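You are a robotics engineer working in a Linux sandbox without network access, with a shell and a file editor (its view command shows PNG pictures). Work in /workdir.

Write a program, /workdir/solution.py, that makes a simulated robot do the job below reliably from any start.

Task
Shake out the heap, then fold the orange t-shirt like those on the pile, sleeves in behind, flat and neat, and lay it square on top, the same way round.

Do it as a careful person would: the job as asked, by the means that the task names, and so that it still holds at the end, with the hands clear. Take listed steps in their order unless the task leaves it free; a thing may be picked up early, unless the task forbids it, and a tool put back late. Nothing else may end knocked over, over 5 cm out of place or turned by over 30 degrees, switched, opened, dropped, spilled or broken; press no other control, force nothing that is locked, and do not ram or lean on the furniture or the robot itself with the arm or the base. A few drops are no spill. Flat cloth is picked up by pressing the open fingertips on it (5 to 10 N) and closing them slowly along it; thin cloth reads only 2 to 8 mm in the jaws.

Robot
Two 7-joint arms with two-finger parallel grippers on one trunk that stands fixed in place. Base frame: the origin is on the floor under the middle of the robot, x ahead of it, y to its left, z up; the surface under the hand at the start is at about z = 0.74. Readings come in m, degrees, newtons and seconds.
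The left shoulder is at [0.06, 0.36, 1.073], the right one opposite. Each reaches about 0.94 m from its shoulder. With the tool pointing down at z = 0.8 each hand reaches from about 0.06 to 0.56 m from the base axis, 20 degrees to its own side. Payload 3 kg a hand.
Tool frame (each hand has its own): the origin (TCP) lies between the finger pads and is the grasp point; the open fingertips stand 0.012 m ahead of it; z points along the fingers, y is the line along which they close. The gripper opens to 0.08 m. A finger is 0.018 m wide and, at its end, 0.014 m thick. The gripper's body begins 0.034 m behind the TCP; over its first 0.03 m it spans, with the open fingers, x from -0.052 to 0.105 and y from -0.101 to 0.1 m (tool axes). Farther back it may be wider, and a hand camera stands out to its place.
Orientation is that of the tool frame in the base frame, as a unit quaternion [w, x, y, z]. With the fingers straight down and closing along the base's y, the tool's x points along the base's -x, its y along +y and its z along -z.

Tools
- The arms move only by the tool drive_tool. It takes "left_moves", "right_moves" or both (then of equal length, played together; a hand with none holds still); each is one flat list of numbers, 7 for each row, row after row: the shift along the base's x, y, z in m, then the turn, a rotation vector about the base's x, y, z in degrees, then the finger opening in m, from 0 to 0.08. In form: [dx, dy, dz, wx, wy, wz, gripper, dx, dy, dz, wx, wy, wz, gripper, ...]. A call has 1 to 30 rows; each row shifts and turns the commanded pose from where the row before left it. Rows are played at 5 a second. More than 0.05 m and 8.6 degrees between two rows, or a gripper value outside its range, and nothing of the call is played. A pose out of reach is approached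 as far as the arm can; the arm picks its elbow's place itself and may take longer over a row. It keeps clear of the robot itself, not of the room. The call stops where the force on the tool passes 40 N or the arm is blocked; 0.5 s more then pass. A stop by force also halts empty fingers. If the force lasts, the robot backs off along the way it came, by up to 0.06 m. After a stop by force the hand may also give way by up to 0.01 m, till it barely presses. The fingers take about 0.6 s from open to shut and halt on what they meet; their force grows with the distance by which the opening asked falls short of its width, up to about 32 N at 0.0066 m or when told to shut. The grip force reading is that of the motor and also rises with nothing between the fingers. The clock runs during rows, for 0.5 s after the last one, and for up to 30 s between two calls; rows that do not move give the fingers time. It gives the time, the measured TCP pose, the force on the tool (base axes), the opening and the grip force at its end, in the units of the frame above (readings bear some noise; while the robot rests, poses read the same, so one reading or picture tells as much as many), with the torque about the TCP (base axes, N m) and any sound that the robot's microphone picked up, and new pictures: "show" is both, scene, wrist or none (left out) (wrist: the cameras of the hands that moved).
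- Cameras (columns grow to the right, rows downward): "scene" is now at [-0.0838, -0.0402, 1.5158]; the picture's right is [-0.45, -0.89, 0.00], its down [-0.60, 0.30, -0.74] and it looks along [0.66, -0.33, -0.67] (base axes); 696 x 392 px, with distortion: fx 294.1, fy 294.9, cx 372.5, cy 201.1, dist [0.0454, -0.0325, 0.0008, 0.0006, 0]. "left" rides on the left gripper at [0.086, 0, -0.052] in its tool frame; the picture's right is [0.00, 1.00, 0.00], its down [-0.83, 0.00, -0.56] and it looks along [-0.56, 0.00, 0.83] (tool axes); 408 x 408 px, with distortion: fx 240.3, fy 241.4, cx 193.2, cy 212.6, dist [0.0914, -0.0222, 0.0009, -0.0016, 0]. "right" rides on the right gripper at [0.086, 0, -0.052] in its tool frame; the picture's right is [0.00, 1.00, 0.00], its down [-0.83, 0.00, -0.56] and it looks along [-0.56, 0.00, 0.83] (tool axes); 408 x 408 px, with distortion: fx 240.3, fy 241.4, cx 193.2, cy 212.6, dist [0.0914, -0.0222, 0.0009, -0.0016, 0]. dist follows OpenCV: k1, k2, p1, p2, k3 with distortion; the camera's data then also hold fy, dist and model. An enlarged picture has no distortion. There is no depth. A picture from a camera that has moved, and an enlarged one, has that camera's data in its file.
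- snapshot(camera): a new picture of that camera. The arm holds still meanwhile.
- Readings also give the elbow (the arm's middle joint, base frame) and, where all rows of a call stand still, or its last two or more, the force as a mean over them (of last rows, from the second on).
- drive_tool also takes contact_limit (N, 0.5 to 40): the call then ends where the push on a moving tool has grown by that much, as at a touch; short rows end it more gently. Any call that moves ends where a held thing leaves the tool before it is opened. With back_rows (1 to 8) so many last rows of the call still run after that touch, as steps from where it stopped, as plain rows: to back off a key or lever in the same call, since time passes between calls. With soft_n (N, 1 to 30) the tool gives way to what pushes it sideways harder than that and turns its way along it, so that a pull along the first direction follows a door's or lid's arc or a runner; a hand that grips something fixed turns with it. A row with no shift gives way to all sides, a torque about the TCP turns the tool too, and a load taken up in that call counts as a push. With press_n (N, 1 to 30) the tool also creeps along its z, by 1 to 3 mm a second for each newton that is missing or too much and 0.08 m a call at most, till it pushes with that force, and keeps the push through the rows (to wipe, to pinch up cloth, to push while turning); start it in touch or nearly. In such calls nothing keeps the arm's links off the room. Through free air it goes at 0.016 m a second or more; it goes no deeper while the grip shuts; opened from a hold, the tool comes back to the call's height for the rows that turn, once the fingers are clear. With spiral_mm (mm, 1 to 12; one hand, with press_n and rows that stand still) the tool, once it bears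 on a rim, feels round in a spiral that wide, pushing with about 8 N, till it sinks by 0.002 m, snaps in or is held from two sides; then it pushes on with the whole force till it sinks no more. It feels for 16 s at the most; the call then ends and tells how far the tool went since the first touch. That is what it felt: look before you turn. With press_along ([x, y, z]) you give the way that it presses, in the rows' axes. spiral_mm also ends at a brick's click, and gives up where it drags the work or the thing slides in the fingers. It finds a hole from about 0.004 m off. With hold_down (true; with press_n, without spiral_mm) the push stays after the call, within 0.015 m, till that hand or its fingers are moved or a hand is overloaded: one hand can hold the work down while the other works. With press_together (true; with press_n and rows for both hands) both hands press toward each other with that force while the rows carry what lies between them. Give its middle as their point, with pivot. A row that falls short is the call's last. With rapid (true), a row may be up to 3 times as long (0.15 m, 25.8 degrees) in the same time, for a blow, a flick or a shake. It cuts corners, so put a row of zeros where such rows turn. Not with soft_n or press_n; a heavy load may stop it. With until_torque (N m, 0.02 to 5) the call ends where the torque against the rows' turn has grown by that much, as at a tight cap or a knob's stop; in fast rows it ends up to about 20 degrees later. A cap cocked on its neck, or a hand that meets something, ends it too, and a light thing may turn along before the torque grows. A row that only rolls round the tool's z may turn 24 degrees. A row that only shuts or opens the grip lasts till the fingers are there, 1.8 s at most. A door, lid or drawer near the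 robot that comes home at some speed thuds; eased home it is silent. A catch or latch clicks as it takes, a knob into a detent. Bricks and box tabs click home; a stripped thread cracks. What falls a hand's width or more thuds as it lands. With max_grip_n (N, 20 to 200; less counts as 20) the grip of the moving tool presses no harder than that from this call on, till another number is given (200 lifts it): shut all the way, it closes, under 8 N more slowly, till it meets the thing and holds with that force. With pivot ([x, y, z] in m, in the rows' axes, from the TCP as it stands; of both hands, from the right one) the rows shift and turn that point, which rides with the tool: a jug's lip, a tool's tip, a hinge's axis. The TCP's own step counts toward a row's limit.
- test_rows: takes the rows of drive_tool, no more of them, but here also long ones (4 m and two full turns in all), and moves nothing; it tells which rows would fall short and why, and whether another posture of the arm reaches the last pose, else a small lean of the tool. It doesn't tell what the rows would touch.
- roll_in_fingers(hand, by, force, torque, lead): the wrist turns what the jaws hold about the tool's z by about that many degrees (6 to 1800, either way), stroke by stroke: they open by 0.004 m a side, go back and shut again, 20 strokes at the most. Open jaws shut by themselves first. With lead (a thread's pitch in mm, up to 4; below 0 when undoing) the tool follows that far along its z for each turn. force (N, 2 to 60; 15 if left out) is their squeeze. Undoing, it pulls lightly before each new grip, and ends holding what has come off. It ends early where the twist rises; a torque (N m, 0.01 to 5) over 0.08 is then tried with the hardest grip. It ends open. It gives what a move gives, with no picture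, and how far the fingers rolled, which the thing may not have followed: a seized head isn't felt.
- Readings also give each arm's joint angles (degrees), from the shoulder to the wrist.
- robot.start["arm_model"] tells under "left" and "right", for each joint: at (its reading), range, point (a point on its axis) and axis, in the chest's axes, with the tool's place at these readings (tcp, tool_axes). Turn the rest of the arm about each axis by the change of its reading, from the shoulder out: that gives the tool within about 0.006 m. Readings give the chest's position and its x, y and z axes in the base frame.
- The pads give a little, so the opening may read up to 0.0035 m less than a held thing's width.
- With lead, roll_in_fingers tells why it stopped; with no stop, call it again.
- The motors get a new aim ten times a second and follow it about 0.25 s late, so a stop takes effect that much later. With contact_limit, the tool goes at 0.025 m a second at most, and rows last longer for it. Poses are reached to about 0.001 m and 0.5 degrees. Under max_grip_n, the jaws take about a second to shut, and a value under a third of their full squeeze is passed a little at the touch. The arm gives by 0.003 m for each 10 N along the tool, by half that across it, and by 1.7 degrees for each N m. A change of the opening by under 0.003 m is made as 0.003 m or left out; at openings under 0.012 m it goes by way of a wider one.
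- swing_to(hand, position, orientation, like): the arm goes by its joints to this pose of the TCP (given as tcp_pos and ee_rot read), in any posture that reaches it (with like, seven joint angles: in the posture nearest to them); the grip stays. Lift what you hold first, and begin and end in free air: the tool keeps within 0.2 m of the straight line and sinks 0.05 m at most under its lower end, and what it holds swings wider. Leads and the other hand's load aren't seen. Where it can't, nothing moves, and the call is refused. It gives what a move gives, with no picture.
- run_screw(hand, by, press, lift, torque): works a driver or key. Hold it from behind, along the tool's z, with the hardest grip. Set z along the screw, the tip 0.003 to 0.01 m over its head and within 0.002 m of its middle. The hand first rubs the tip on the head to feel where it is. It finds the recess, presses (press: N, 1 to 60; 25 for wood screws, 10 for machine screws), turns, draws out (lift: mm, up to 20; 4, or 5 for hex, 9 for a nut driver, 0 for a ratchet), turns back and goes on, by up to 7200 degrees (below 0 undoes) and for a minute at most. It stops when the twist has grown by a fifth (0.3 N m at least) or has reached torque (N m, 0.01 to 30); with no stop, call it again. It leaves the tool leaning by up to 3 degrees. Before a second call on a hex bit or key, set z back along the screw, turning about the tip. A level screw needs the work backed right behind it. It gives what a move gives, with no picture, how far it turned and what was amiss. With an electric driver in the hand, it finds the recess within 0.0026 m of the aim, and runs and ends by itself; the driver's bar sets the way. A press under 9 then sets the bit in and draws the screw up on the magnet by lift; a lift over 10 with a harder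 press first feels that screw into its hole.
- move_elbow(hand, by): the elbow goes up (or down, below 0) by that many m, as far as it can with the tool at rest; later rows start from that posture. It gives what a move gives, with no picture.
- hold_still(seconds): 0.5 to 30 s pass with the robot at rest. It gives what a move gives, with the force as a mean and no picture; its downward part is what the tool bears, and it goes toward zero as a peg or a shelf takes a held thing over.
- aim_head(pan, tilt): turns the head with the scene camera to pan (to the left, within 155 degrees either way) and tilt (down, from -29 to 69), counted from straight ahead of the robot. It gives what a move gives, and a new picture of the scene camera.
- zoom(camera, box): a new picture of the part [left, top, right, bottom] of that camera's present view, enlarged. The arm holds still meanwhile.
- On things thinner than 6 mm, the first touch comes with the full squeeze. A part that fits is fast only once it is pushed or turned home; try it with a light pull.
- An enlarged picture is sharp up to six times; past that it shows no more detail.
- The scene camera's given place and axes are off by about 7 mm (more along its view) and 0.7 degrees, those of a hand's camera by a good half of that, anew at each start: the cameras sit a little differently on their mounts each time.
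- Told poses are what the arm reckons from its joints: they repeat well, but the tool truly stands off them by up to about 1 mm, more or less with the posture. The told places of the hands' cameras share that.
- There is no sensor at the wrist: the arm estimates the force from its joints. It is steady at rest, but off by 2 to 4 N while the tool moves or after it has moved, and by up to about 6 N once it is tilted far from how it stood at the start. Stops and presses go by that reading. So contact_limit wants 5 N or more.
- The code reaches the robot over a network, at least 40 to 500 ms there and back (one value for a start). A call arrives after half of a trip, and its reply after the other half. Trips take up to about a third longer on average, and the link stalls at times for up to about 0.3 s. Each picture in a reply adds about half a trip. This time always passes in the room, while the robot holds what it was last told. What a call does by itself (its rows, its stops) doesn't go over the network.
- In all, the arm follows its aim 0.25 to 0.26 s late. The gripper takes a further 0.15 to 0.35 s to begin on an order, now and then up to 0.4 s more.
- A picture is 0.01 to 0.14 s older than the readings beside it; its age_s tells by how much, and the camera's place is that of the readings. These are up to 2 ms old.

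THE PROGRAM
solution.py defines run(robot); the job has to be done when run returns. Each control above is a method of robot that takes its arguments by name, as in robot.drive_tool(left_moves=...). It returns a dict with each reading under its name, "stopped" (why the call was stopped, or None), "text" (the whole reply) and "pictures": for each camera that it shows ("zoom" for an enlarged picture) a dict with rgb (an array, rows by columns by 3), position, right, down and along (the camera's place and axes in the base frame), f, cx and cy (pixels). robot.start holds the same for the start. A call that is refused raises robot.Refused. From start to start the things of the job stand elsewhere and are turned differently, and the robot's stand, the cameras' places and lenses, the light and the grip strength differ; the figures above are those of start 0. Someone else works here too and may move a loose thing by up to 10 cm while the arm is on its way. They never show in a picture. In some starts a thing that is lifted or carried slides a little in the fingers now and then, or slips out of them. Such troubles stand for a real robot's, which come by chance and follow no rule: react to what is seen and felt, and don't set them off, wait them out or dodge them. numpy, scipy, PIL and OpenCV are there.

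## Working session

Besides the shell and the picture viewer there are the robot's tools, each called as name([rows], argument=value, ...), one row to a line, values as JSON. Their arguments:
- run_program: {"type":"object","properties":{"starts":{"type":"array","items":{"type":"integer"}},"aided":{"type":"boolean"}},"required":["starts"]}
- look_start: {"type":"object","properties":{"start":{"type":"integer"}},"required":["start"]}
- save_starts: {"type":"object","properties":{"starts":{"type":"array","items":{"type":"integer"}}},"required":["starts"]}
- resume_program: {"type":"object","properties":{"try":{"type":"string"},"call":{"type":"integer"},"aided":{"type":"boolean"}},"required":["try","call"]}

Start 0 reads:
time: 0.0
left_tcp_pos: [0.6265, 0.2764, 1.046]
left_ee_rot: [0.001, 0.0, 1.0, 0.0]
left_force: [0.0, 0.0, 0.0]
left_torque: [0.0, 0.0, 0.0]
left_opening: 0.08
left_grasp_force: 0.0
left_joint angles: [4.3, 5.6, 4.2, 115.4, -0.5, 58.9, 8.8]
left_elbow: [0.172, 0.3459, 1.38]
right_tcp_pos: [0.4698, -0.2254, 0.9903]
right_ee_rot: [0.0, 0.0, 1.0, 0.0]
right_force: [0.0, 0.0, 0.0]
right_torque: [0.0, 0.0, 0.0]
right_opening: 0.08
right_grasp_force: 0.2
right_joint angles: [9.5, -13.6, 8.7, 146.6, 2.8, 46.9, 16.0]
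right_elbow: [0.0631, -0.3471, 1.3989]
chest position: [-0.0001, 0.0001, 1.0729]
chest axes: [[1.0, 0.0, 0.0], [0.0, 1.0, 0.0], [0.0, 0.0, 1.0]]
head pan, tilt: [-26.6, 42.0]
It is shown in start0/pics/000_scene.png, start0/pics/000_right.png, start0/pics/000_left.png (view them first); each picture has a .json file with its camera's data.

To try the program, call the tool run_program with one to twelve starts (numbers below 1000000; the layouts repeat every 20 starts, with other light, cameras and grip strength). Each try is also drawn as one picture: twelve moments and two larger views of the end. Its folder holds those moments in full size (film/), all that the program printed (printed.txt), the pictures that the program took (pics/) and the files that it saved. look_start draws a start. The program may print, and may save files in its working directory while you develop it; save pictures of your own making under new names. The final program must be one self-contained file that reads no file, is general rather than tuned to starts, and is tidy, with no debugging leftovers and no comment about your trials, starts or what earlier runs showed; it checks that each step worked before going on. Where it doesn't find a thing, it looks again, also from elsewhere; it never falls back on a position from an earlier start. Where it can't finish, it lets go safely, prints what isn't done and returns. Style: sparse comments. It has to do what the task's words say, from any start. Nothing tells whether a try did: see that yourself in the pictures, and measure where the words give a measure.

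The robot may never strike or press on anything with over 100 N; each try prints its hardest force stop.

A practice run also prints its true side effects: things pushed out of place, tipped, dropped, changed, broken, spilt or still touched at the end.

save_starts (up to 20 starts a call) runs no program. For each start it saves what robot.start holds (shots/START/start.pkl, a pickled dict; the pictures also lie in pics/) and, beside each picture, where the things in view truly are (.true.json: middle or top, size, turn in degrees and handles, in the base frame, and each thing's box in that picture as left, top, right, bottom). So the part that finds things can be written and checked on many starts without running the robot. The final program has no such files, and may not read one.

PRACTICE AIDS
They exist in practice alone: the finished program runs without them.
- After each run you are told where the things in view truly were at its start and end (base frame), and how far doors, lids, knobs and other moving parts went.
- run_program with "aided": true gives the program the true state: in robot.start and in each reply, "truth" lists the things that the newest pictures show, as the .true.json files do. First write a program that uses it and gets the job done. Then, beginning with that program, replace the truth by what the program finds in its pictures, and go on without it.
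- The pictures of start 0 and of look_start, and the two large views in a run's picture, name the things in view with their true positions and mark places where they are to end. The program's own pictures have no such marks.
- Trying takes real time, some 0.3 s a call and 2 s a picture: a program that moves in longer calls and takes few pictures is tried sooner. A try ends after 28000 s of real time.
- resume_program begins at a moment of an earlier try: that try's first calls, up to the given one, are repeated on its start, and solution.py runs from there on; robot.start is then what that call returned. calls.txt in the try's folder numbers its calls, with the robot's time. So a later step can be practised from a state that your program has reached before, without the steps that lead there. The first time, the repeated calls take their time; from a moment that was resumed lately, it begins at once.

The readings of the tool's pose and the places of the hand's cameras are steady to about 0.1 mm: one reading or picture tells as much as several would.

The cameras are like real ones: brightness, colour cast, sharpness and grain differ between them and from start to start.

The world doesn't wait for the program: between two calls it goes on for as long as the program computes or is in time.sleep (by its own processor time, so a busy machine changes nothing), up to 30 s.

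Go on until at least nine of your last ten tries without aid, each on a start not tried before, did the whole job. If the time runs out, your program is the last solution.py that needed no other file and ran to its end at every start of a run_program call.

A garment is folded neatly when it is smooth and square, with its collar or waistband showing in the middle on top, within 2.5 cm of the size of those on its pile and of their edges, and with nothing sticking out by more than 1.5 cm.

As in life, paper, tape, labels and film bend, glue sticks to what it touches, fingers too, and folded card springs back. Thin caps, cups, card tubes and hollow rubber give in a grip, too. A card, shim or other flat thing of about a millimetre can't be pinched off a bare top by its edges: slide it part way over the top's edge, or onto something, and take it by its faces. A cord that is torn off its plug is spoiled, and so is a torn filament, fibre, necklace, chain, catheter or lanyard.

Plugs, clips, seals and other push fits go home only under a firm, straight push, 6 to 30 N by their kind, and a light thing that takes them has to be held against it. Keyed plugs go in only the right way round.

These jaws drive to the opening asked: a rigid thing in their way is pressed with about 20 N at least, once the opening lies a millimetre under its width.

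```bash
cd /workdir; ls -laR . | head -60; cat start0/pics/*.json; nproc; free -g; python3 -c "import cv2, scipy, numpy, sys; print(cv2.__version__, scipy.__version__, numpy.__version__, sys.version)"; pip list 2>/dev/null
```

```text
.:
total 16
drwxr-xr-x  4 agent agent 4096 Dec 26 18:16 .
drwxr-xr-x 22 root  root  4096 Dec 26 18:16 ..
drwxr-xr-x  2 agent agent 4096 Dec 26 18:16 pics
drwxr-xr-x  3 agent agent 4096 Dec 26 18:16 start0

./pics:
total 8
drwxr-xr-x 2 agent agent 4096 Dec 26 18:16 .
drwxr-xr-x 4 agent agent 4096 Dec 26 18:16 ..

./start0:
total 12
drwxr-xr-x 3 agent agent 4096 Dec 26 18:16 .
drwxr-xr-x 4 agent agent 4096 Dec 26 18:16 ..
drwxr-xr-x 2 agent agent 4096 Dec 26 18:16 pics

./start0/pics:
total 756
drwxr-xr-x 2 agent agent   4096 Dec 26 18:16 .
drwxr-xr-x 3 agent agent   4096 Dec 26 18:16 ..
-rw-r--r-- 1 agent agent    275 Jan  1  1970 000_left.json
-rw-r--r-- 1 agent agent 188374 Jan  1  1970 000_left.png
-rw-r--r-- 1 agent agent    272 Jan  1  1970 000_right.json
-rw-r--r-- 1 agent agent 196942 Jan  1  1970 000_right.png
-rw-r--r-- 1 agent agent    275 Jan  1  1970 000_scene.json
-rw-r--r-- 1 agent agent 364392 Jan  1  1970 000_scene.png
{"position": [0.5399, 0.2767, 1.0979], "right": [-0.0001, 1.0, 0.0004], "down": [0.8253, -0.0001, 0.5647], "along": [0.5647, 0.0004, -0.8253], "f": 240.3, "cx": 193.2, "cy": 212.6, "fy": 241.4, "dist": [0.0914, -0.0222, 0.0009, -0.0016, 0], "model": "radial", "age_s": 0.033}{"position": [0.3836, -0.2252, 1.0428], "right": [0.0, 1.0, 0.0003], "down": [0.8266, -0.0001, 0.5629], "along": [0.5629, 0.0002, -0.8266], "f": 240.3, "cx": 193.2, "cy": 212.6, "fy": 241.4, "dist": [0.0914, -0.0222, 0.0009, -0.0016, 0], "model": "radial", "age_s": 0.029}{"position": [-0.0838, -0.0402, 1.5158], "right": [-0.4479, -0.8941, 0.0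], "down": [-0.5988, 0.3, -0.7426], "along": [0.664, -0.3326, -0.6697], "f": 294.1, "cx": 372.5, "cy": 201.1, "fy": 294.9, "dist": [0.0454, -0.0325, 0.0008, 0.0006, 0], "model": "radial", "age_s": 0.039}2
               total        used        free      shared  buff/cache   available
Mem:               3           0           3           0           0           3
Swap:              0           0           0
4.12.0 1.16.1 2.3.5 3.13.15 (main, Aug  5 2026, 12:25:43) [GCC 15.3.0]
```

View /workdir/start0/pics/000_scene.png

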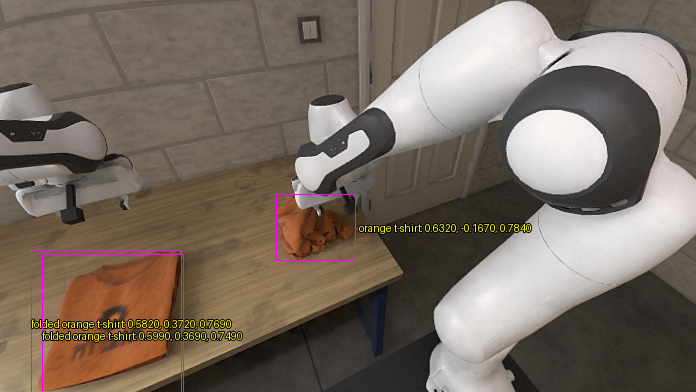

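View /workdir/start0/pics/000_right.png

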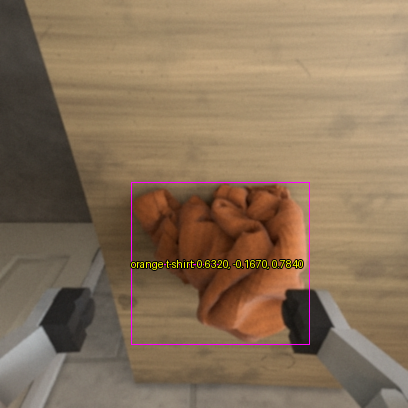

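View /workdir/start0/pics/000_left.png

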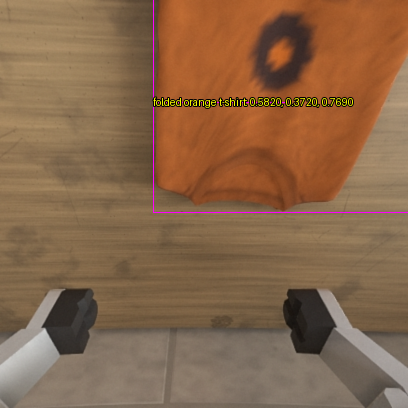

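save_starts(starts=[0,1,2,3,4,5,6,7,8,9,10,11,12,13,14,15,16,17,18,19])

```text
shots/0: start.pkl, pics/000_scene.true.json, pics/000_right.true.json, pics/000_left.true.json
shots/1: start.pkl, pics/000_scene.true.json, pics/000_right.true.json, pics/000_left.true.json
shots/2: start.pkl, pics/000_scene.true.json, pics/000_right.true.json, pics/000_left.true.json
shots/3: start.pkl, pics/000_scene.true.json, pics/000_right.true.json, pics/000_left.true.json
shots/4: start.pkl, pics/000_scene.true.json, pics/000_right.true.json, pics/000_left.true.json
shots/5: start.pkl, pics/000_scene.true.json, pics/000_right.true.json, pics/000_left.true.json
shots/6: start.pkl, pics/000_scene.true.json, pics/000_right.true.json, pics/000_left.true.json
shots/7: start.pkl, pics/000_scene.true.json, pics/000_right.true.json, pics/000_left.true.json
shots/8: start.pkl, pics/000_scene.true.json, pics/000_right.true.json, pics/000_left.true.json
shots/9: start.pkl, pics/000_scene.true.json, pics/000_right.true.json, pics/000_left.true.json
shots/10: start.pkl, pics/000_scene.true.json, pics/000_right.true.json, pics/000_left.true.json
shots/11: start.pkl, pics/000_scene.true.json, pics/000_right.true.json, pics/000_left.true.json
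shots/12: start.pkl, pics/000_scene.true.json, pics/000_right.true.json, pics/000_left.true.json
shots/13: start.pkl, pics/000_scene.true.json, pics/000_right.true.json, pics/000_left.true.json
shots/14: start.pkl, pics/000_scene.true.json, pics/000_right.true.json, pics/000_left.true.json
shots/15: start.pkl, pics/000_scene.true.json, pics/000_right.true.json, pics/000_left.true.json
shots/16: start.pkl, pics/000_scene.true.json, pics/000_right.true.json, pics/000_left.true.json
shots/17: start.pkl, pics/000_scene.true.json, pics/000_right.true.json, pics/000_left.true.json
shots/18: start.pkl, pics/000_scene.true.json, pics/000_right.true.json, pics/000_left.true.json
shots/19: start.pkl, pics/000_scene.true.json, pics/000_right.true.json, pics/000_left.true.json
```

look_start(start=1)

```text
time: 0.0
left_tcp_pos: [0.6303, 0.2314, 1.066]
left_ee_rot: [0.0, 0.0, 1.0, 0.0]
left_force: [0.0, 0.0, 0.0]
left_torque: [0.0, 0.0, 0.0]
left_opening: 0.08
left_grasp_force: 0.1
left_joint angles: [8.1, 6.6, 4.8, 110.9, -0.6, 62.5, 13.2]
left_elbow: [0.1759, 0.337, 1.377]
right_tcp_pos: [0.5394, -0.3161, 1.0588]
right_ee_rot: [0.0, 0.0, 1.0, 0.0]
right_force: [0.0, 0.0, 0.0]
right_torque: [0.0, 0.0, 0.0]
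right_opening: 0.08
right_grasp_force: 0.1
right_joint angles: [1.1, -10.5, 4.0, 132.4, 0.9, 58.1, 4.6]
right_elbow: [0.0829, -0.354, 1.3991]
chest position: [0.0, 0.0, 1.0732]
chest axes: [[1.0, 0.0004, 0.0], [-0.0004, 1.0, 0.0], [0.0, 0.0, 1.0]]
head pan, tilt: [-5.6, 46.9]
pictures: runs/002_start1/pics/000_scene.png, runs/002_start1/pics/000_right.png, runs/002_start1/pics/000_left.png
```

```bash
cd /workdir; cat shots/0/pics/000_scene.true.json; echo; python3 -c "
import pickle, json, numpy as np
from PIL import Image
s=pickle.load(open('shots/0/start.pkl','rb'))
for k,v in s.items():
    if k=='pictures':
        for c,p in v.items(): print(c,{a:(b if a!='rgb' else b.shape) for a,b in p.items()})
    else: print(k,v)
for i in range(20):
    s=pickle.load(open(f'shots/{i}/start.pkl','rb'))
    t=json.load(open(f'shots/{i}/pics/000_scene.true.json'))
    print(i, s['left_tcp_pos'], s['right_tcp_pos'])
    for o in (t if isinstance(t,list) else t['things']): print('   ',{k:v for k,v in o.items() if k!='box'})
for j in range(2):
    W=Image.new('RGB',(696*3,392*4))
    for i in range(10):
        W.paste(Image.open(f'shots/{j*10+i}/pics/000_scene.png'),((i%3)*696,(i//3)*392))
    W.save(f'pics/sheet{j}.png')
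"
```

```text
{"time_s": 0.0, "things": [{"name": "orange t-shirt", "centre": [0.632, -0.167, 0.784], "corners": [[0.542, -0.097, 0.743], [0.566, -0.312, 0.747], [0.74, -0.239, 0.75], [0.695, -0.092, 0.801]], "top_z": 0.884, "own_corners": [[0.538, -0.175, 0.743], [0.642, -0.149, 0.742], [0.551, -0.292, 0.752], [0.563, -0.108, 0.741]], "lies_open": 0.12, "neck": [0.741, -0.199, 0.744], "box": [276, 194, 355, 260]}, {"name": "folded orange t-shirt", "centre": [0.582, 0.372, 0.769], "size": [0.286, 0.372, 0.02], "yaw": -95.0, "tilt": 0, "foot_top_z": [0.76, 0.779], "box": [31, 250, 181, 398]}, {"name": "folded orange t-shirt", "centre": [0.599, 0.369, 0.749], "size": [0.286, 0.372, 0.02], "yaw": -98.0, "tilt": 0, "foot_top_z": [0.736, 0.762], "box": [42, 254, 183, 397]}]}
stopped None
text time: 0.0
left_tcp_pos: [0.6265, 0.2764, 1.046]
left_ee_rot: [0.001, 0.0, 1.0, 0.0]
left_force: [0.0, 0.0, 0.0]
left_torque: [0.0, 0.0, 0.0]
left_opening: 0.08
left_grasp_force: 0.0
left_joint angles: [4.3, 5.6, 4.2, 115.4, -0.5, 58.9, 8.8]
left_elbow: [0.172, 0.3459, 1.38]
right_tcp_pos: [0.4698, -0.2254, 0.9903]
right_ee_rot: [0.0, 0.0, 1.0, 0.0]
right_force: [0.0, 0.0, 0.0]
right_torque: [0.0, 0.0, 0.0]
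right_opening: 0.08
right_grasp_force: 0.2
right_joint angles: [9.5, -13.6, 8.7, 146.6, 2.8, 46.9, 16.0]
right_elbow: [0.0631, -0.3471, 1.3989]
chest position: [-0.0001, 0.0001, 1.0729]
chest axes: [[1.0, 0.0, 0.0], [0.0, 1.0, 0.0], [0.0, 0.0, 1.0]]
head pan, tilt: [-26.6, 42.0]
time 0.0
left_tcp_pos [0.6265, 0.2764, 1.046]
left_ee_rot [0.001, 0.0, 1.0, 0.0]
left_force [0.0, 0.0, 0.0]
left_torque [0.0, 0.0, 0.0]
left_opening 0.08
left_grasp_force 0.0
left_joint angles [4.3, 5.6, 4.2, 115.4, -0.5, 58.9, 8.8]
left_elbow [0.172, 0.3459, 1.38]
right_tcp_pos [0.4698, -0.2254, 0.9903]
right_ee_rot [0.0, 0.0, 1.0, 0.0]
right_force [0.0, 0.0, 0.0]
right_torque [0.0, 0.0, 0.0]
right_opening 0.08
right_grasp_force 0.2
right_joint angles [9.5, -13.6, 8.7, 146.6, 2.8, 46.9, 16.0]
right_elbow [0.0631, -0.3471, 1.3989]
chest position [-0.0001, 0.0001, 1.0729]
chest axes [[1.0, 0.0, 0.0], [0.0, 1.0, 0.0], [0.0, 0.0, 1.0]]
head pan, tilt [-26.6, 42.0]
scene {'position': array([-0.0838, -0.0402,  1.5158]), 'right': array([-0.4479, -0.8941,  0.    ]), 'down': array([-0.5988,  0.3   , -0.7426]), 'along': array([ 0.664 , -0.3326, -0.6697]), 'f': 294.1, 'cx': 372.5, 'cy': 201.1, 'fy': 294.9, 'dist': array([ 0.0454, -0.0325,  0.0008,  0.0006,  0.    ]), 'model': 'radial', 'age_s': 0.039, 'rgb': (392, 696, 3)}
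right {'position': array([ 0.3836, -0.2252,  1.0428]), 'right': array([0.e+00, 1.e+00, 3.e-04]), 'down': array([ 8.266e-01, -1.000e-04,  5.629e-01]), 'along': array([ 5.629e-01,  2.000e-04, -8.266e-01]), 'f': 240.3, 'cx': 193.2, 'cy': 212.6, 'fy': 241.4, 'dist': array([ 0.0914, -0.0222,  0.0009, -0.0016,  0.    ]), 'model': 'radial', 'age_s': 0.029, 'rgb': (408, 408, 3)}
left {'position': array([0.5399, 0.2767, 1.0979]), 'right': array([-1.e-04,  1.e+00,  4.e-04]), 'down': array([ 8.253e-01, -1.000e-04,  5.647e-01]), 'along': array([ 5.647e-01,  4.000e-04, -8.253e-01]), 'f': 240.3, 'cx': 193.2, 'cy': 212.6, 'fy': 241.4, 'dist': array([ 0.0914, -0.0222,  0.0009, -0.0016,  0.    ]), 'model': 'radial', 'age_s': 0.033, 'rgb': (408, 408, 3)}
arm_model {'left': {'at': [4.31, 5.56, 4.2, 115.43, -0.54, 58.9, 8.8], 'range': [[-164.0, 164.0], [-99.0, 99.0], [-164.0, 164.0], [6.0, 174.0], [-164.0, 164.0], [-33.0, 179.0], [-209.0, 119.0]], 'point': [[0.06, 0.36, 0.0], [0.06, 0.36, 0.0], [0.0905, 0.3577, 0.3145], [0.1717, 0.3455, 0.3065], [0.5392, 0.2897, 0.1796], [0.5392, 0.2897, 0.1796], [0.6264, 0.2764, 0.0728]], 'axis': [[0.0, 0.0, -1.0], [0.0752, 0.9972, 0.0], [-0.0966, 0.0073, -0.9953], [0.1477, 0.989, -0.0071], [-0.8475, 0.1302, 0.5147], [0.1524, 0.9883, 0.001], [-0.0024, -0.0006, 1.0]], 'slides': [False, False, False, False, False, False, False], 'tcp': [0.6267, 0.2765, -0.0272], 'tool_axes': [[-1.0, -0.0005, -0.0024], [-0.0005, 1.0, 0.0006], [0.0024, 0.0006, -1.0]]}, 'right': {'at': [9.5, -13.63, 8.71, 146.56, 2.8, 46.95, 16.04], 'range': [[-164.0, 164.0], [-99.0, 99.0], [-164.0, 164.0], [6.0, 174.0], [-164.0, 164.0], [-33.0, 179.0], [-209.0, 119.0]], 'point': [[0.06, -0.36, 0.0], [0.06, -0.36, 0.0], [-0.0134, -0.3723, 0.3071], [0.0627, -0.3469, 0.3263], [0.3853, -0.2498, 0.1244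], [0.3853, -0.2498, 0.1244], [0.4699, -0.2255, 0.0174]], 'axis': [[0.0, 0.0, 1.0], [-0.165, 0.9863, 0.0], [-0.2324, -0.0389, 0.9719], [-0.3084, 0.9506, -0.0357], [0.7023, 0.2022, -0.6826], [-0.2766, 0.961, 0.0], [0.0001, 0.0001, -1.0]], 'slides': [False, False, False, False, False, False, False], 'tcp': [0.4699, -0.2255, -0.0826], 'tool_axes': [[-1.0, -0.0002, -0.0001], [-0.0002, 1.0, 0.0001], [0.0001, 0.0001, -1.0]]}}
0 [0.6265, 0.2764, 1.046] [0.4698, -0.2254, 0.9903]
    {'name': 'orange t-shirt', 'centre': [0.632, -0.167, 0.784], 'corners': [[0.542, -0.097, 0.743], [0.566, -0.312, 0.747], [0.74, -0.239, 0.75], [0.695, -0.092, 0.801]], 'top_z': 0.884, 'own_corners': [[0.538, -0.175, 0.743], [0.642, -0.149, 0.742], [0.551, -0.292, 0.752], [0.563, -0.108, 0.741]], 'lies_open': 0.12, 'neck': [0.741, -0.199, 0.744]}
    {'name': 'folded orange t-shirt', 'centre': [0.582, 0.372, 0.769], 'size': [0.286, 0.372, 0.02], 'yaw': -95.0, 'tilt': 0, 'foot_top_z': [0.76, 0.779]}
    {'name': 'folded orange t-shirt', 'centre': [0.599, 0.369, 0.749], 'size': [0.286, 0.372, 0.02], 'yaw': -98.0, 'tilt': 0, 'foot_top_z': [0.736, 0.762]}
1 [0.6303, 0.2314, 1.066] [0.5394, -0.3161, 1.0588]
    {'name': 'orange t-shirt', 'centre': [0.632, -0.167, 0.784], 'corners': [[0.542, -0.096, 0.743], [0.566, -0.312, 0.747], [0.74, -0.239, 0.75], [0.695, -0.092, 0.801]], 'top_z': 0.884, 'own_corners': [[0.538, -0.175, 0.743], [0.642, -0.149, 0.742], [0.551, -0.292, 0.752], [0.563, -0.108, 0.741]], 'lies_open': 0.12, 'neck': [0.741, -0.199, 0.744]}
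    {'name': 'folded orange t-shirt', 'centre': [0.594, 0.365, 0.769], 'size': [0.286, 0.372, 0.02], 'yaw': -101.0, 'tilt': 0, 'foot_top_z': [0.76, 0.779]}
    {'name': 'folded orange t-shirt', 'centre': [0.61, 0.368, 0.749], 'size': [0.286, 0.372, 0.02], 'yaw': -104.0, 'tilt': 0, 'foot_top_z': [0.736, 0.762]}
2 [0.6707, 0.1829, 1.0562] [0.585, -0.3354, 1.0559]
    {'name': 'orange t-shirt', 'centre': [0.649, -0.212, 0.784], 'corners': [[0.54, -0.141, 0.75], [0.585, -0.288, 0.801], [0.738, -0.283, 0.743], [0.714, -0.068, 0.747]], 'top_z': 0.884, 'own_corners': [[0.742, -0.205, 0.743], [0.638, -0.231, 0.742], [0.729, -0.087, 0.752], [0.717, -0.272, 0.741]], 'lies_open': 0.12, 'neck': [0.539, -0.181, 0.744]}
    {'name': 'folded orange t-shirt', 'centre': [0.582, 0.358, 0.769], 'size': [0.286, 0.372, 0.02], 'yaw': -99.0, 'tilt': 0, 'foot_top_z': [0.76, 0.779]}
    {'name': 'folded orange t-shirt', 'centre': [0.598, 0.359, 0.749], 'size': [0.286, 0.372, 0.02], 'yaw': -102.0, 'tilt': 0, 'foot_top_z': [0.736, 0.762]}
3 [0.6324, 0.1754, 1.0221] [0.6223, -0.2763, 0.9845]
    {'name': 'orange t-shirt', 'centre': [0.632, -0.167, 0.784], 'corners': [[0.542, -0.096, 0.743], [0.566, -0.312, 0.747], [0.74, -0.239, 0.75], [0.695, -0.092, 0.801]], 'top_z': 0.884, 'own_corners': [[0.538, -0.175, 0.743], [0.642, -0.149, 0.742], [0.551, -0.292, 0.752], [0.563, -0.108, 0.741]], 'lies_open': 0.12, 'neck': [0.741, -0.199, 0.744]}
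    {'name': 'folded orange t-shirt', 'centre': [0.57, 0.335, 0.769], 'size': [0.286, 0.372, 0.02], 'yaw': -95.0, 'tilt': 0, 'foot_top_z': [0.76, 0.779]}
    {'name': 'folded orange t-shirt', 'centre': [0.586, 0.332, 0.749], 'size': [0.286, 0.372, 0.02], 'yaw': -98.0, 'tilt': 0, 'foot_top_z': [0.736, 0.762]}
4 [0.622, 0.3067, 1.0331] [0.5392, -0.2456, 1.0723]
    {'name': 'orange t-shirt', 'centre': [0.632, -0.167, 0.784], 'corners': [[0.542, -0.097, 0.743], [0.566, -0.312, 0.747], [0.74, -0.239, 0.75], [0.695, -0.092, 0.801]], 'top_z': 0.884, 'own_corners': [[0.538, -0.175, 0.743], [0.642, -0.149, 0.742], [0.551, -0.292, 0.752], [0.563, -0.108, 0.741]], 'lies_open': 0.12, 'neck': [0.741, -0.199, 0.744]}
    {'name': 'folded orange t-shirt', 'centre': [0.586, 0.364, 0.769], 'size': [0.286, 0.372, 0.02], 'yaw': -99.0, 'tilt': 0, 'foot_top_z': [0.76, 0.779]}
    {'name': 'folded orange t-shirt', 'centre': [0.601, 0.364, 0.749], 'size': [0.286, 0.372, 0.02], 'yaw': -102.0, 'tilt': 0, 'foot_top_z': [0.736, 0.762]}
5 [0.5361, 0.2154, 1.0601] [0.5676, -0.2081, 1.0608]
    {'name': 'orange t-shirt', 'centre': [0.649, -0.212, 0.784], 'corners': [[0.54, -0.141, 0.75], [0.585, -0.288, 0.801], [0.738, -0.283, 0.743], [0.714, -0.068, 0.747]], 'top_z': 0.884, 'own_corners': [[0.742, -0.205, 0.743], [0.638, -0.231, 0.742], [0.729, -0.087, 0.752], [0.717, -0.272, 0.741]], 'lies_open': 0.12, 'neck': [0.539, -0.181, 0.744]}
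    {'name': 'folded orange t-shirt', 'centre': [0.581, 0.359, 0.769], 'size': [0.286, 0.372, 0.02], 'yaw': -90.0, 'tilt': 0, 'foot_top_z': [0.76, 0.779]}
    {'name': 'folded orange t-shirt', 'centre': [0.599, 0.363, 0.749], 'size': [0.286, 0.372, 0.02], 'yaw': -92.0, 'tilt': 0, 'foot_top_z': [0.736, 0.762]}
6 [0.6301, 0.2903, 1.074] [0.608, -0.3032, 1.0318]
    {'name': 'orange t-shirt', 'centre': [0.632, -0.167, 0.784], 'corners': [[0.542, -0.097, 0.743], [0.566, -0.312, 0.747], [0.74, -0.239, 0.75], [0.695, -0.092, 0.801]], 'top_z': 0.884, 'own_corners': [[0.538, -0.175, 0.743], [0.642, -0.149, 0.742], [0.551, -0.292, 0.752], [0.563, -0.108, 0.741]], 'lies_open': 0.12, 'neck': [0.741, -0.199, 0.744]}
    {'name': 'folded orange t-shirt', 'centre': [0.58, 0.381, 0.769], 'size': [0.286, 0.372, 0.02], 'yaw': -83.0, 'tilt': 0, 'foot_top_z': [0.76, 0.779]}
    {'name': 'folded orange t-shirt', 'centre': [0.595, 0.393, 0.749], 'size': [0.286, 0.372, 0.02], 'yaw': -86.0, 'tilt': 0, 'foot_top_z': [0.736, 0.762]}
7 [0.5023, 0.2018, 1.0026] [0.5979, -0.2504, 0.9841]
    {'name': 'orange t-shirt', 'centre': [0.648, -0.213, 0.784], 'corners': [[0.54, -0.141, 0.75], [0.585, -0.288, 0.801], [0.738, -0.283, 0.743], [0.714, -0.068, 0.747]], 'top_z': 0.884, 'own_corners': [[0.742, -0.205, 0.743], [0.638, -0.231, 0.742], [0.729, -0.088, 0.752], [0.717, -0.272, 0.741]], 'lies_open': 0.12, 'neck': [0.539, -0.181, 0.744]}
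    {'name': 'folded orange t-shirt', 'centre': [0.588, 0.334, 0.769], 'size': [0.286, 0.372, 0.02], 'yaw': -86.0, 'tilt': 0, 'foot_top_z': [0.76, 0.779]}
    {'name': 'folded orange t-shirt', 'centre': [0.603, 0.343, 0.749], 'size': [0.286, 0.372, 0.02], 'yaw': -89.0, 'tilt': 0, 'foot_top_z': [0.736, 0.762]}
8 [0.6426, 0.2115, 1.0725] [0.5752, -0.2272, 1.0442]
    {'name': 'orange t-shirt', 'centre': [0.632, -0.167, 0.784], 'corners': [[0.542, -0.096, 0.743], [0.566, -0.312, 0.747], [0.74, -0.239, 0.75], [0.695, -0.092, 0.801]], 'top_z': 0.884, 'own_corners': [[0.538, -0.175, 0.743], [0.642, -0.149, 0.742], [0.551, -0.292, 0.752], [0.563, -0.108, 0.741]], 'lies_open': 0.12, 'neck': [0.741, -0.199, 0.744]}
    {'name': 'folded orange t-shirt', 'centre': [0.58, 0.391, 0.769], 'size': [0.286, 0.372, 0.02], 'yaw': -85.0, 'tilt': 0, 'foot_top_z': [0.76, 0.779]}
    {'name': 'folded orange t-shirt', 'centre': [0.595, 0.401, 0.749], 'size': [0.286, 0.372, 0.02], 'yaw': -88.0, 'tilt': 0, 'foot_top_z': [0.736, 0.762]}
9 [0.667, 0.1938, 1.0112] [0.6025, -0.247, 1.0469]
    {'name': 'orange t-shirt', 'centre': [0.632, -0.167, 0.784], 'corners': [[0.542, -0.096, 0.743], [0.566, -0.312, 0.747], [0.74, -0.239, 0.75], [0.695, -0.092, 0.801]], 'top_z': 0.884, 'own_corners': [[0.538, -0.175, 0.743], [0.642, -0.149, 0.742], [0.551, -0.292, 0.752], [0.563, -0.108, 0.741]], 'lies_open': 0.12, 'neck': [0.741, -0.199, 0.744]}
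    {'name': 'folded orange t-shirt', 'centre': [0.569, 0.391, 0.769], 'size': [0.286, 0.372, 0.02], 'yaw': -85.0, 'tilt': 0, 'foot_top_z': [0.76, 0.779]}
    {'name': 'folded orange t-shirt', 'centre': [0.584, 0.402, 0.749], 'size': [0.286, 0.372, 0.02], 'yaw': -87.0, 'tilt': 0, 'foot_top_z': [0.736, 0.762]}
10 [0.5495, 0.239, 1.0372] [0.4831, -0.2631, 1.074]
    {'name': 'orange t-shirt', 'centre': [0.649, -0.212, 0.784], 'corners': [[0.54, -0.141, 0.75], [0.585, -0.288, 0.801], [0.738, -0.283, 0.743], [0.714, -0.068, 0.747]], 'top_z': 0.884, 'own_corners': [[0.742, -0.205, 0.743], [0.638, -0.231, 0.742], [0.729, -0.087, 0.752], [0.717, -0.272, 0.741]], 'lies_open': 0.12, 'neck': [0.539, -0.181, 0.744]}
    {'name': 'folded orange t-shirt', 'centre': [0.583, 0.382, 0.769], 'size': [0.286, 0.372, 0.02], 'yaw': -94.0, 'tilt': 0, 'foot_top_z': [0.76, 0.779]}
    {'name': 'folded orange t-shirt', 'centre': [0.6, 0.38, 0.749], 'size': [0.286, 0.372, 0.02], 'yaw': -97.0, 'tilt': 0, 'foot_top_z': [0.736, 0.762]}
11 [0.501, 0.2014, 1.0571] [0.5087, -0.2793, 1.0895]
    {'name': 'orange t-shirt', 'centre': [0.649, -0.212, 0.784], 'corners': [[0.54, -0.141, 0.75], [0.585, -0.288, 0.801], [0.738, -0.283, 0.743], [0.714, -0.068, 0.747]], 'top_z': 0.884, 'own_corners': [[0.742, -0.205, 0.743], [0.638, -0.231, 0.742], [0.729, -0.087, 0.752], [0.717, -0.272, 0.741]], 'lies_open': 0.12, 'neck': [0.539, -0.181, 0.744]}
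    {'name': 'folded orange t-shirt', 'centre': [0.587, 0.368, 0.769], 'size': [0.286, 0.372, 0.02], 'yaw': -94.0, 'tilt': 0, 'foot_top_z': [0.76, 0.779]}
    {'name': 'folded orange t-shirt', 'centre': [0.604, 0.366, 0.749], 'size': [0.286, 0.372, 0.02], 'yaw': -97.0, 'tilt': 0, 'foot_top_z': [0.736, 0.762]}
12 [0.651, 0.2358, 0.9948] [0.5525, -0.3287, 1.0621]
    {'name': 'orange t-shirt', 'centre': [0.632, -0.167, 0.784], 'corners': [[0.542, -0.097, 0.743], [0.566, -0.312, 0.747], [0.74, -0.239, 0.75], [0.695, -0.092, 0.801]], 'top_z': 0.884, 'own_corners': [[0.538, -0.175, 0.743], [0.642, -0.149, 0.742], [0.551, -0.292, 0.752], [0.563, -0.108, 0.741]], 'lies_open': 0.12, 'neck': [0.741, -0.199, 0.744]}
    {'name': 'folded orange t-shirt', 'centre': [0.589, 0.382, 0.769], 'size': [0.286, 0.372, 0.02], 'yaw': -99.0, 'tilt': 0, 'foot_top_z': [0.76, 0.779]}
    {'name': 'folded orange t-shirt', 'centre': [0.605, 0.383, 0.749], 'size': [0.286, 0.372, 0.02], 'yaw': -101.0, 'tilt': 0, 'foot_top_z': [0.736, 0.762]}
13 [0.6265, 0.1879, 1.0625] [0.4917, -0.2619, 0.9807]
    {'name': 'orange t-shirt', 'centre': [0.632, -0.167, 0.784], 'corners': [[0.542, -0.097, 0.743], [0.566, -0.312, 0.747], [0.74, -0.239, 0.75], [0.695, -0.092, 0.801]], 'top_z': 0.884, 'own_corners': [[0.538, -0.175, 0.743], [0.642, -0.149, 0.742], [0.551, -0.292, 0.752], [0.563, -0.108, 0.741]], 'lies_open': 0.12, 'neck': [0.741, -0.199, 0.744]}
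    {'name': 'folded orange t-shirt', 'centre': [0.594, 0.395, 0.769], 'size': [0.286, 0.372, 0.02], 'yaw': -84.0, 'tilt': 0, 'foot_top_z': [0.76, 0.779]}
    {'name': 'folded orange t-shirt', 'centre': [0.608, 0.407, 0.749], 'size': [0.286, 0.372, 0.02], 'yaw': -86.0, 'tilt': 0, 'foot_top_z': [0.736, 0.762]}
14 [0.6427, 0.2648, 1.0576] [0.4646, -0.2628, 1.0444]
    {'name': 'orange t-shirt', 'centre': [0.648, -0.213, 0.784], 'corners': [[0.54, -0.141, 0.75], [0.585, -0.288, 0.801], [0.738, -0.283, 0.743], [0.714, -0.068, 0.747]], 'top_z': 0.884, 'own_corners': [[0.742, -0.205, 0.743], [0.638, -0.231, 0.742], [0.729, -0.088, 0.752], [0.717, -0.272, 0.741]], 'lies_open': 0.12, 'neck': [0.539, -0.181, 0.744]}
    {'name': 'folded orange t-shirt', 'centre': [0.583, 0.358, 0.769], 'size': [0.286, 0.372, 0.02], 'yaw': -87.0, 'tilt': 0, 'foot_top_z': [0.76, 0.779]}
    {'name': 'folded orange t-shirt', 'centre': [0.598, 0.366, 0.749], 'size': [0.286, 0.372, 0.02], 'yaw': -89.0, 'tilt': 0, 'foot_top_z': [0.736, 0.762]}
15 [0.526, 0.2239, 1.0272] [0.503, -0.2366, 1.0798]
    {'name': 'orange t-shirt', 'centre': [0.649, -0.212, 0.784], 'corners': [[0.54, -0.141, 0.75], [0.585, -0.288, 0.801], [0.738, -0.283, 0.743], [0.714, -0.068, 0.747]], 'top_z': 0.884, 'own_corners': [[0.742, -0.205, 0.743], [0.638, -0.231, 0.742], [0.729, -0.087, 0.752], [0.717, -0.272, 0.741]], 'lies_open': 0.12, 'neck': [0.539, -0.181, 0.744]}
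    {'name': 'folded orange t-shirt', 'centre': [0.568, 0.382, 0.769], 'size': [0.286, 0.372, 0.02], 'yaw': -84.0, 'tilt': 0, 'foot_top_z': [0.76, 0.779]}
    {'name': 'folded orange t-shirt', 'centre': [0.583, 0.392, 0.749], 'size': [0.286, 0.372, 0.02], 'yaw': -87.0, 'tilt': 0, 'foot_top_z': [0.736, 0.762]}
16 [0.5318, 0.1539, 0.997] [0.5726, -0.2549, 1.0763]
    {'name': 'orange t-shirt', 'centre': [0.632, -0.167, 0.784], 'corners': [[0.542, -0.096, 0.743], [0.566, -0.312, 0.747], [0.74, -0.239, 0.75], [0.695, -0.092, 0.801]], 'top_z': 0.884, 'own_corners': [[0.538, -0.175, 0.743], [0.642, -0.149, 0.742], [0.551, -0.292, 0.752], [0.563, -0.108, 0.741]], 'lies_open': 0.12, 'neck': [0.741, -0.199, 0.744]}
    {'name': 'folded orange t-shirt', 'centre': [0.586, 0.352, 0.769], 'size': [0.286, 0.372, 0.02], 'yaw': -83.0, 'tilt': 0, 'foot_top_z': [0.76, 0.779]}
    {'name': 'folded orange t-shirt', 'centre': [0.601, 0.366, 0.749], 'size': [0.286, 0.372, 0.02], 'yaw': -85.0, 'tilt': 0, 'foot_top_z': [0.736, 0.762]}
17 [0.5356, 0.2579, 0.9866] [0.5404, -0.1902, 1.0586]
    {'name': 'orange t-shirt', 'centre': [0.632, -0.167, 0.784], 'corners': [[0.542, -0.096, 0.743], [0.566, -0.312, 0.747], [0.74, -0.239, 0.75], [0.695, -0.092, 0.801]], 'top_z': 0.884, 'own_corners': [[0.538, -0.175, 0.743], [0.642, -0.149, 0.742], [0.551, -0.292, 0.752], [0.563, -0.108, 0.741]], 'lies_open': 0.12, 'neck': [0.741, -0.199, 0.744]}
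    {'name': 'folded orange t-shirt', 'centre': [0.592, 0.352, 0.769], 'size': [0.286, 0.372, 0.02], 'yaw': -87.0, 'tilt': 0, 'foot_top_z': [0.76, 0.779]}
    {'name': 'folded orange t-shirt', 'centre': [0.607, 0.36, 0.749], 'size': [0.286, 0.372, 0.02], 'yaw': -89.0, 'tilt': 0, 'foot_top_z': [0.736, 0.762]}
18 [0.5937, 0.2094, 1.0892] [0.5039, -0.1827, 1.0622]
    {'name': 'orange t-shirt', 'centre': [0.632, -0.167, 0.784], 'corners': [[0.542, -0.097, 0.743], [0.566, -0.312, 0.747], [0.74, -0.239, 0.75], [0.695, -0.092, 0.801]], 'top_z': 0.884, 'own_corners': [[0.538, -0.175, 0.743], [0.642, -0.149, 0.742], [0.551, -0.292, 0.752], [0.563, -0.108, 0.741]], 'lies_open': 0.12, 'neck': [0.741, -0.199, 0.744]}
    {'name': 'folded orange t-shirt', 'centre': [0.565, 0.372, 0.769], 'size': [0.286, 0.372, 0.02], 'yaw': -88.0, 'tilt': 0, 'foot_top_z': [0.76, 0.779]}
    {'name': 'folded orange t-shirt', 'centre': [0.583, 0.378, 0.749], 'size': [0.286, 0.372, 0.02], 'yaw': -91.0, 'tilt': 0, 'foot_top_z': [0.736, 0.762]}
19 [0.6232, 0.2435, 0.9935] [0.6138, -0.3157, 1.0032]
    {'name': 'orange t-shirt', 'centre': [0.632, -0.167, 0.784], 'corners': [[0.542, -0.096, 0.743], [0.566, -0.312, 0.747], [0.74, -0.239, 0.75], [0.695, -0.092, 0.801]], 'top_z': 0.884, 'own_corners': [[0.538, -0.175, 0.743], [0.642, -0.149, 0.742], [0.551, -0.292, 0.752], [0.563, -0.108, 0.741]], 'lies_open': 0.12, 'neck': [0.741, -0.199, 0.744]}
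    {'name': 'folded orange t-shirt', 'centre': [0.593, 0.345, 0.769], 'size': [0.286, 0.372, 0.02], 'yaw': -85.0, 'tilt': 0, 'foot_top_z': [0.76, 0.779]}
    {'name': 'folded orange t-shirt', 'centre': [0.608, 0.355, 0.749], 'size': [0.286, 0.372, 0.02], 'yaw': -88.0, 'tilt': 0, 'foot_top_z': [0.736, 0.762]}
```

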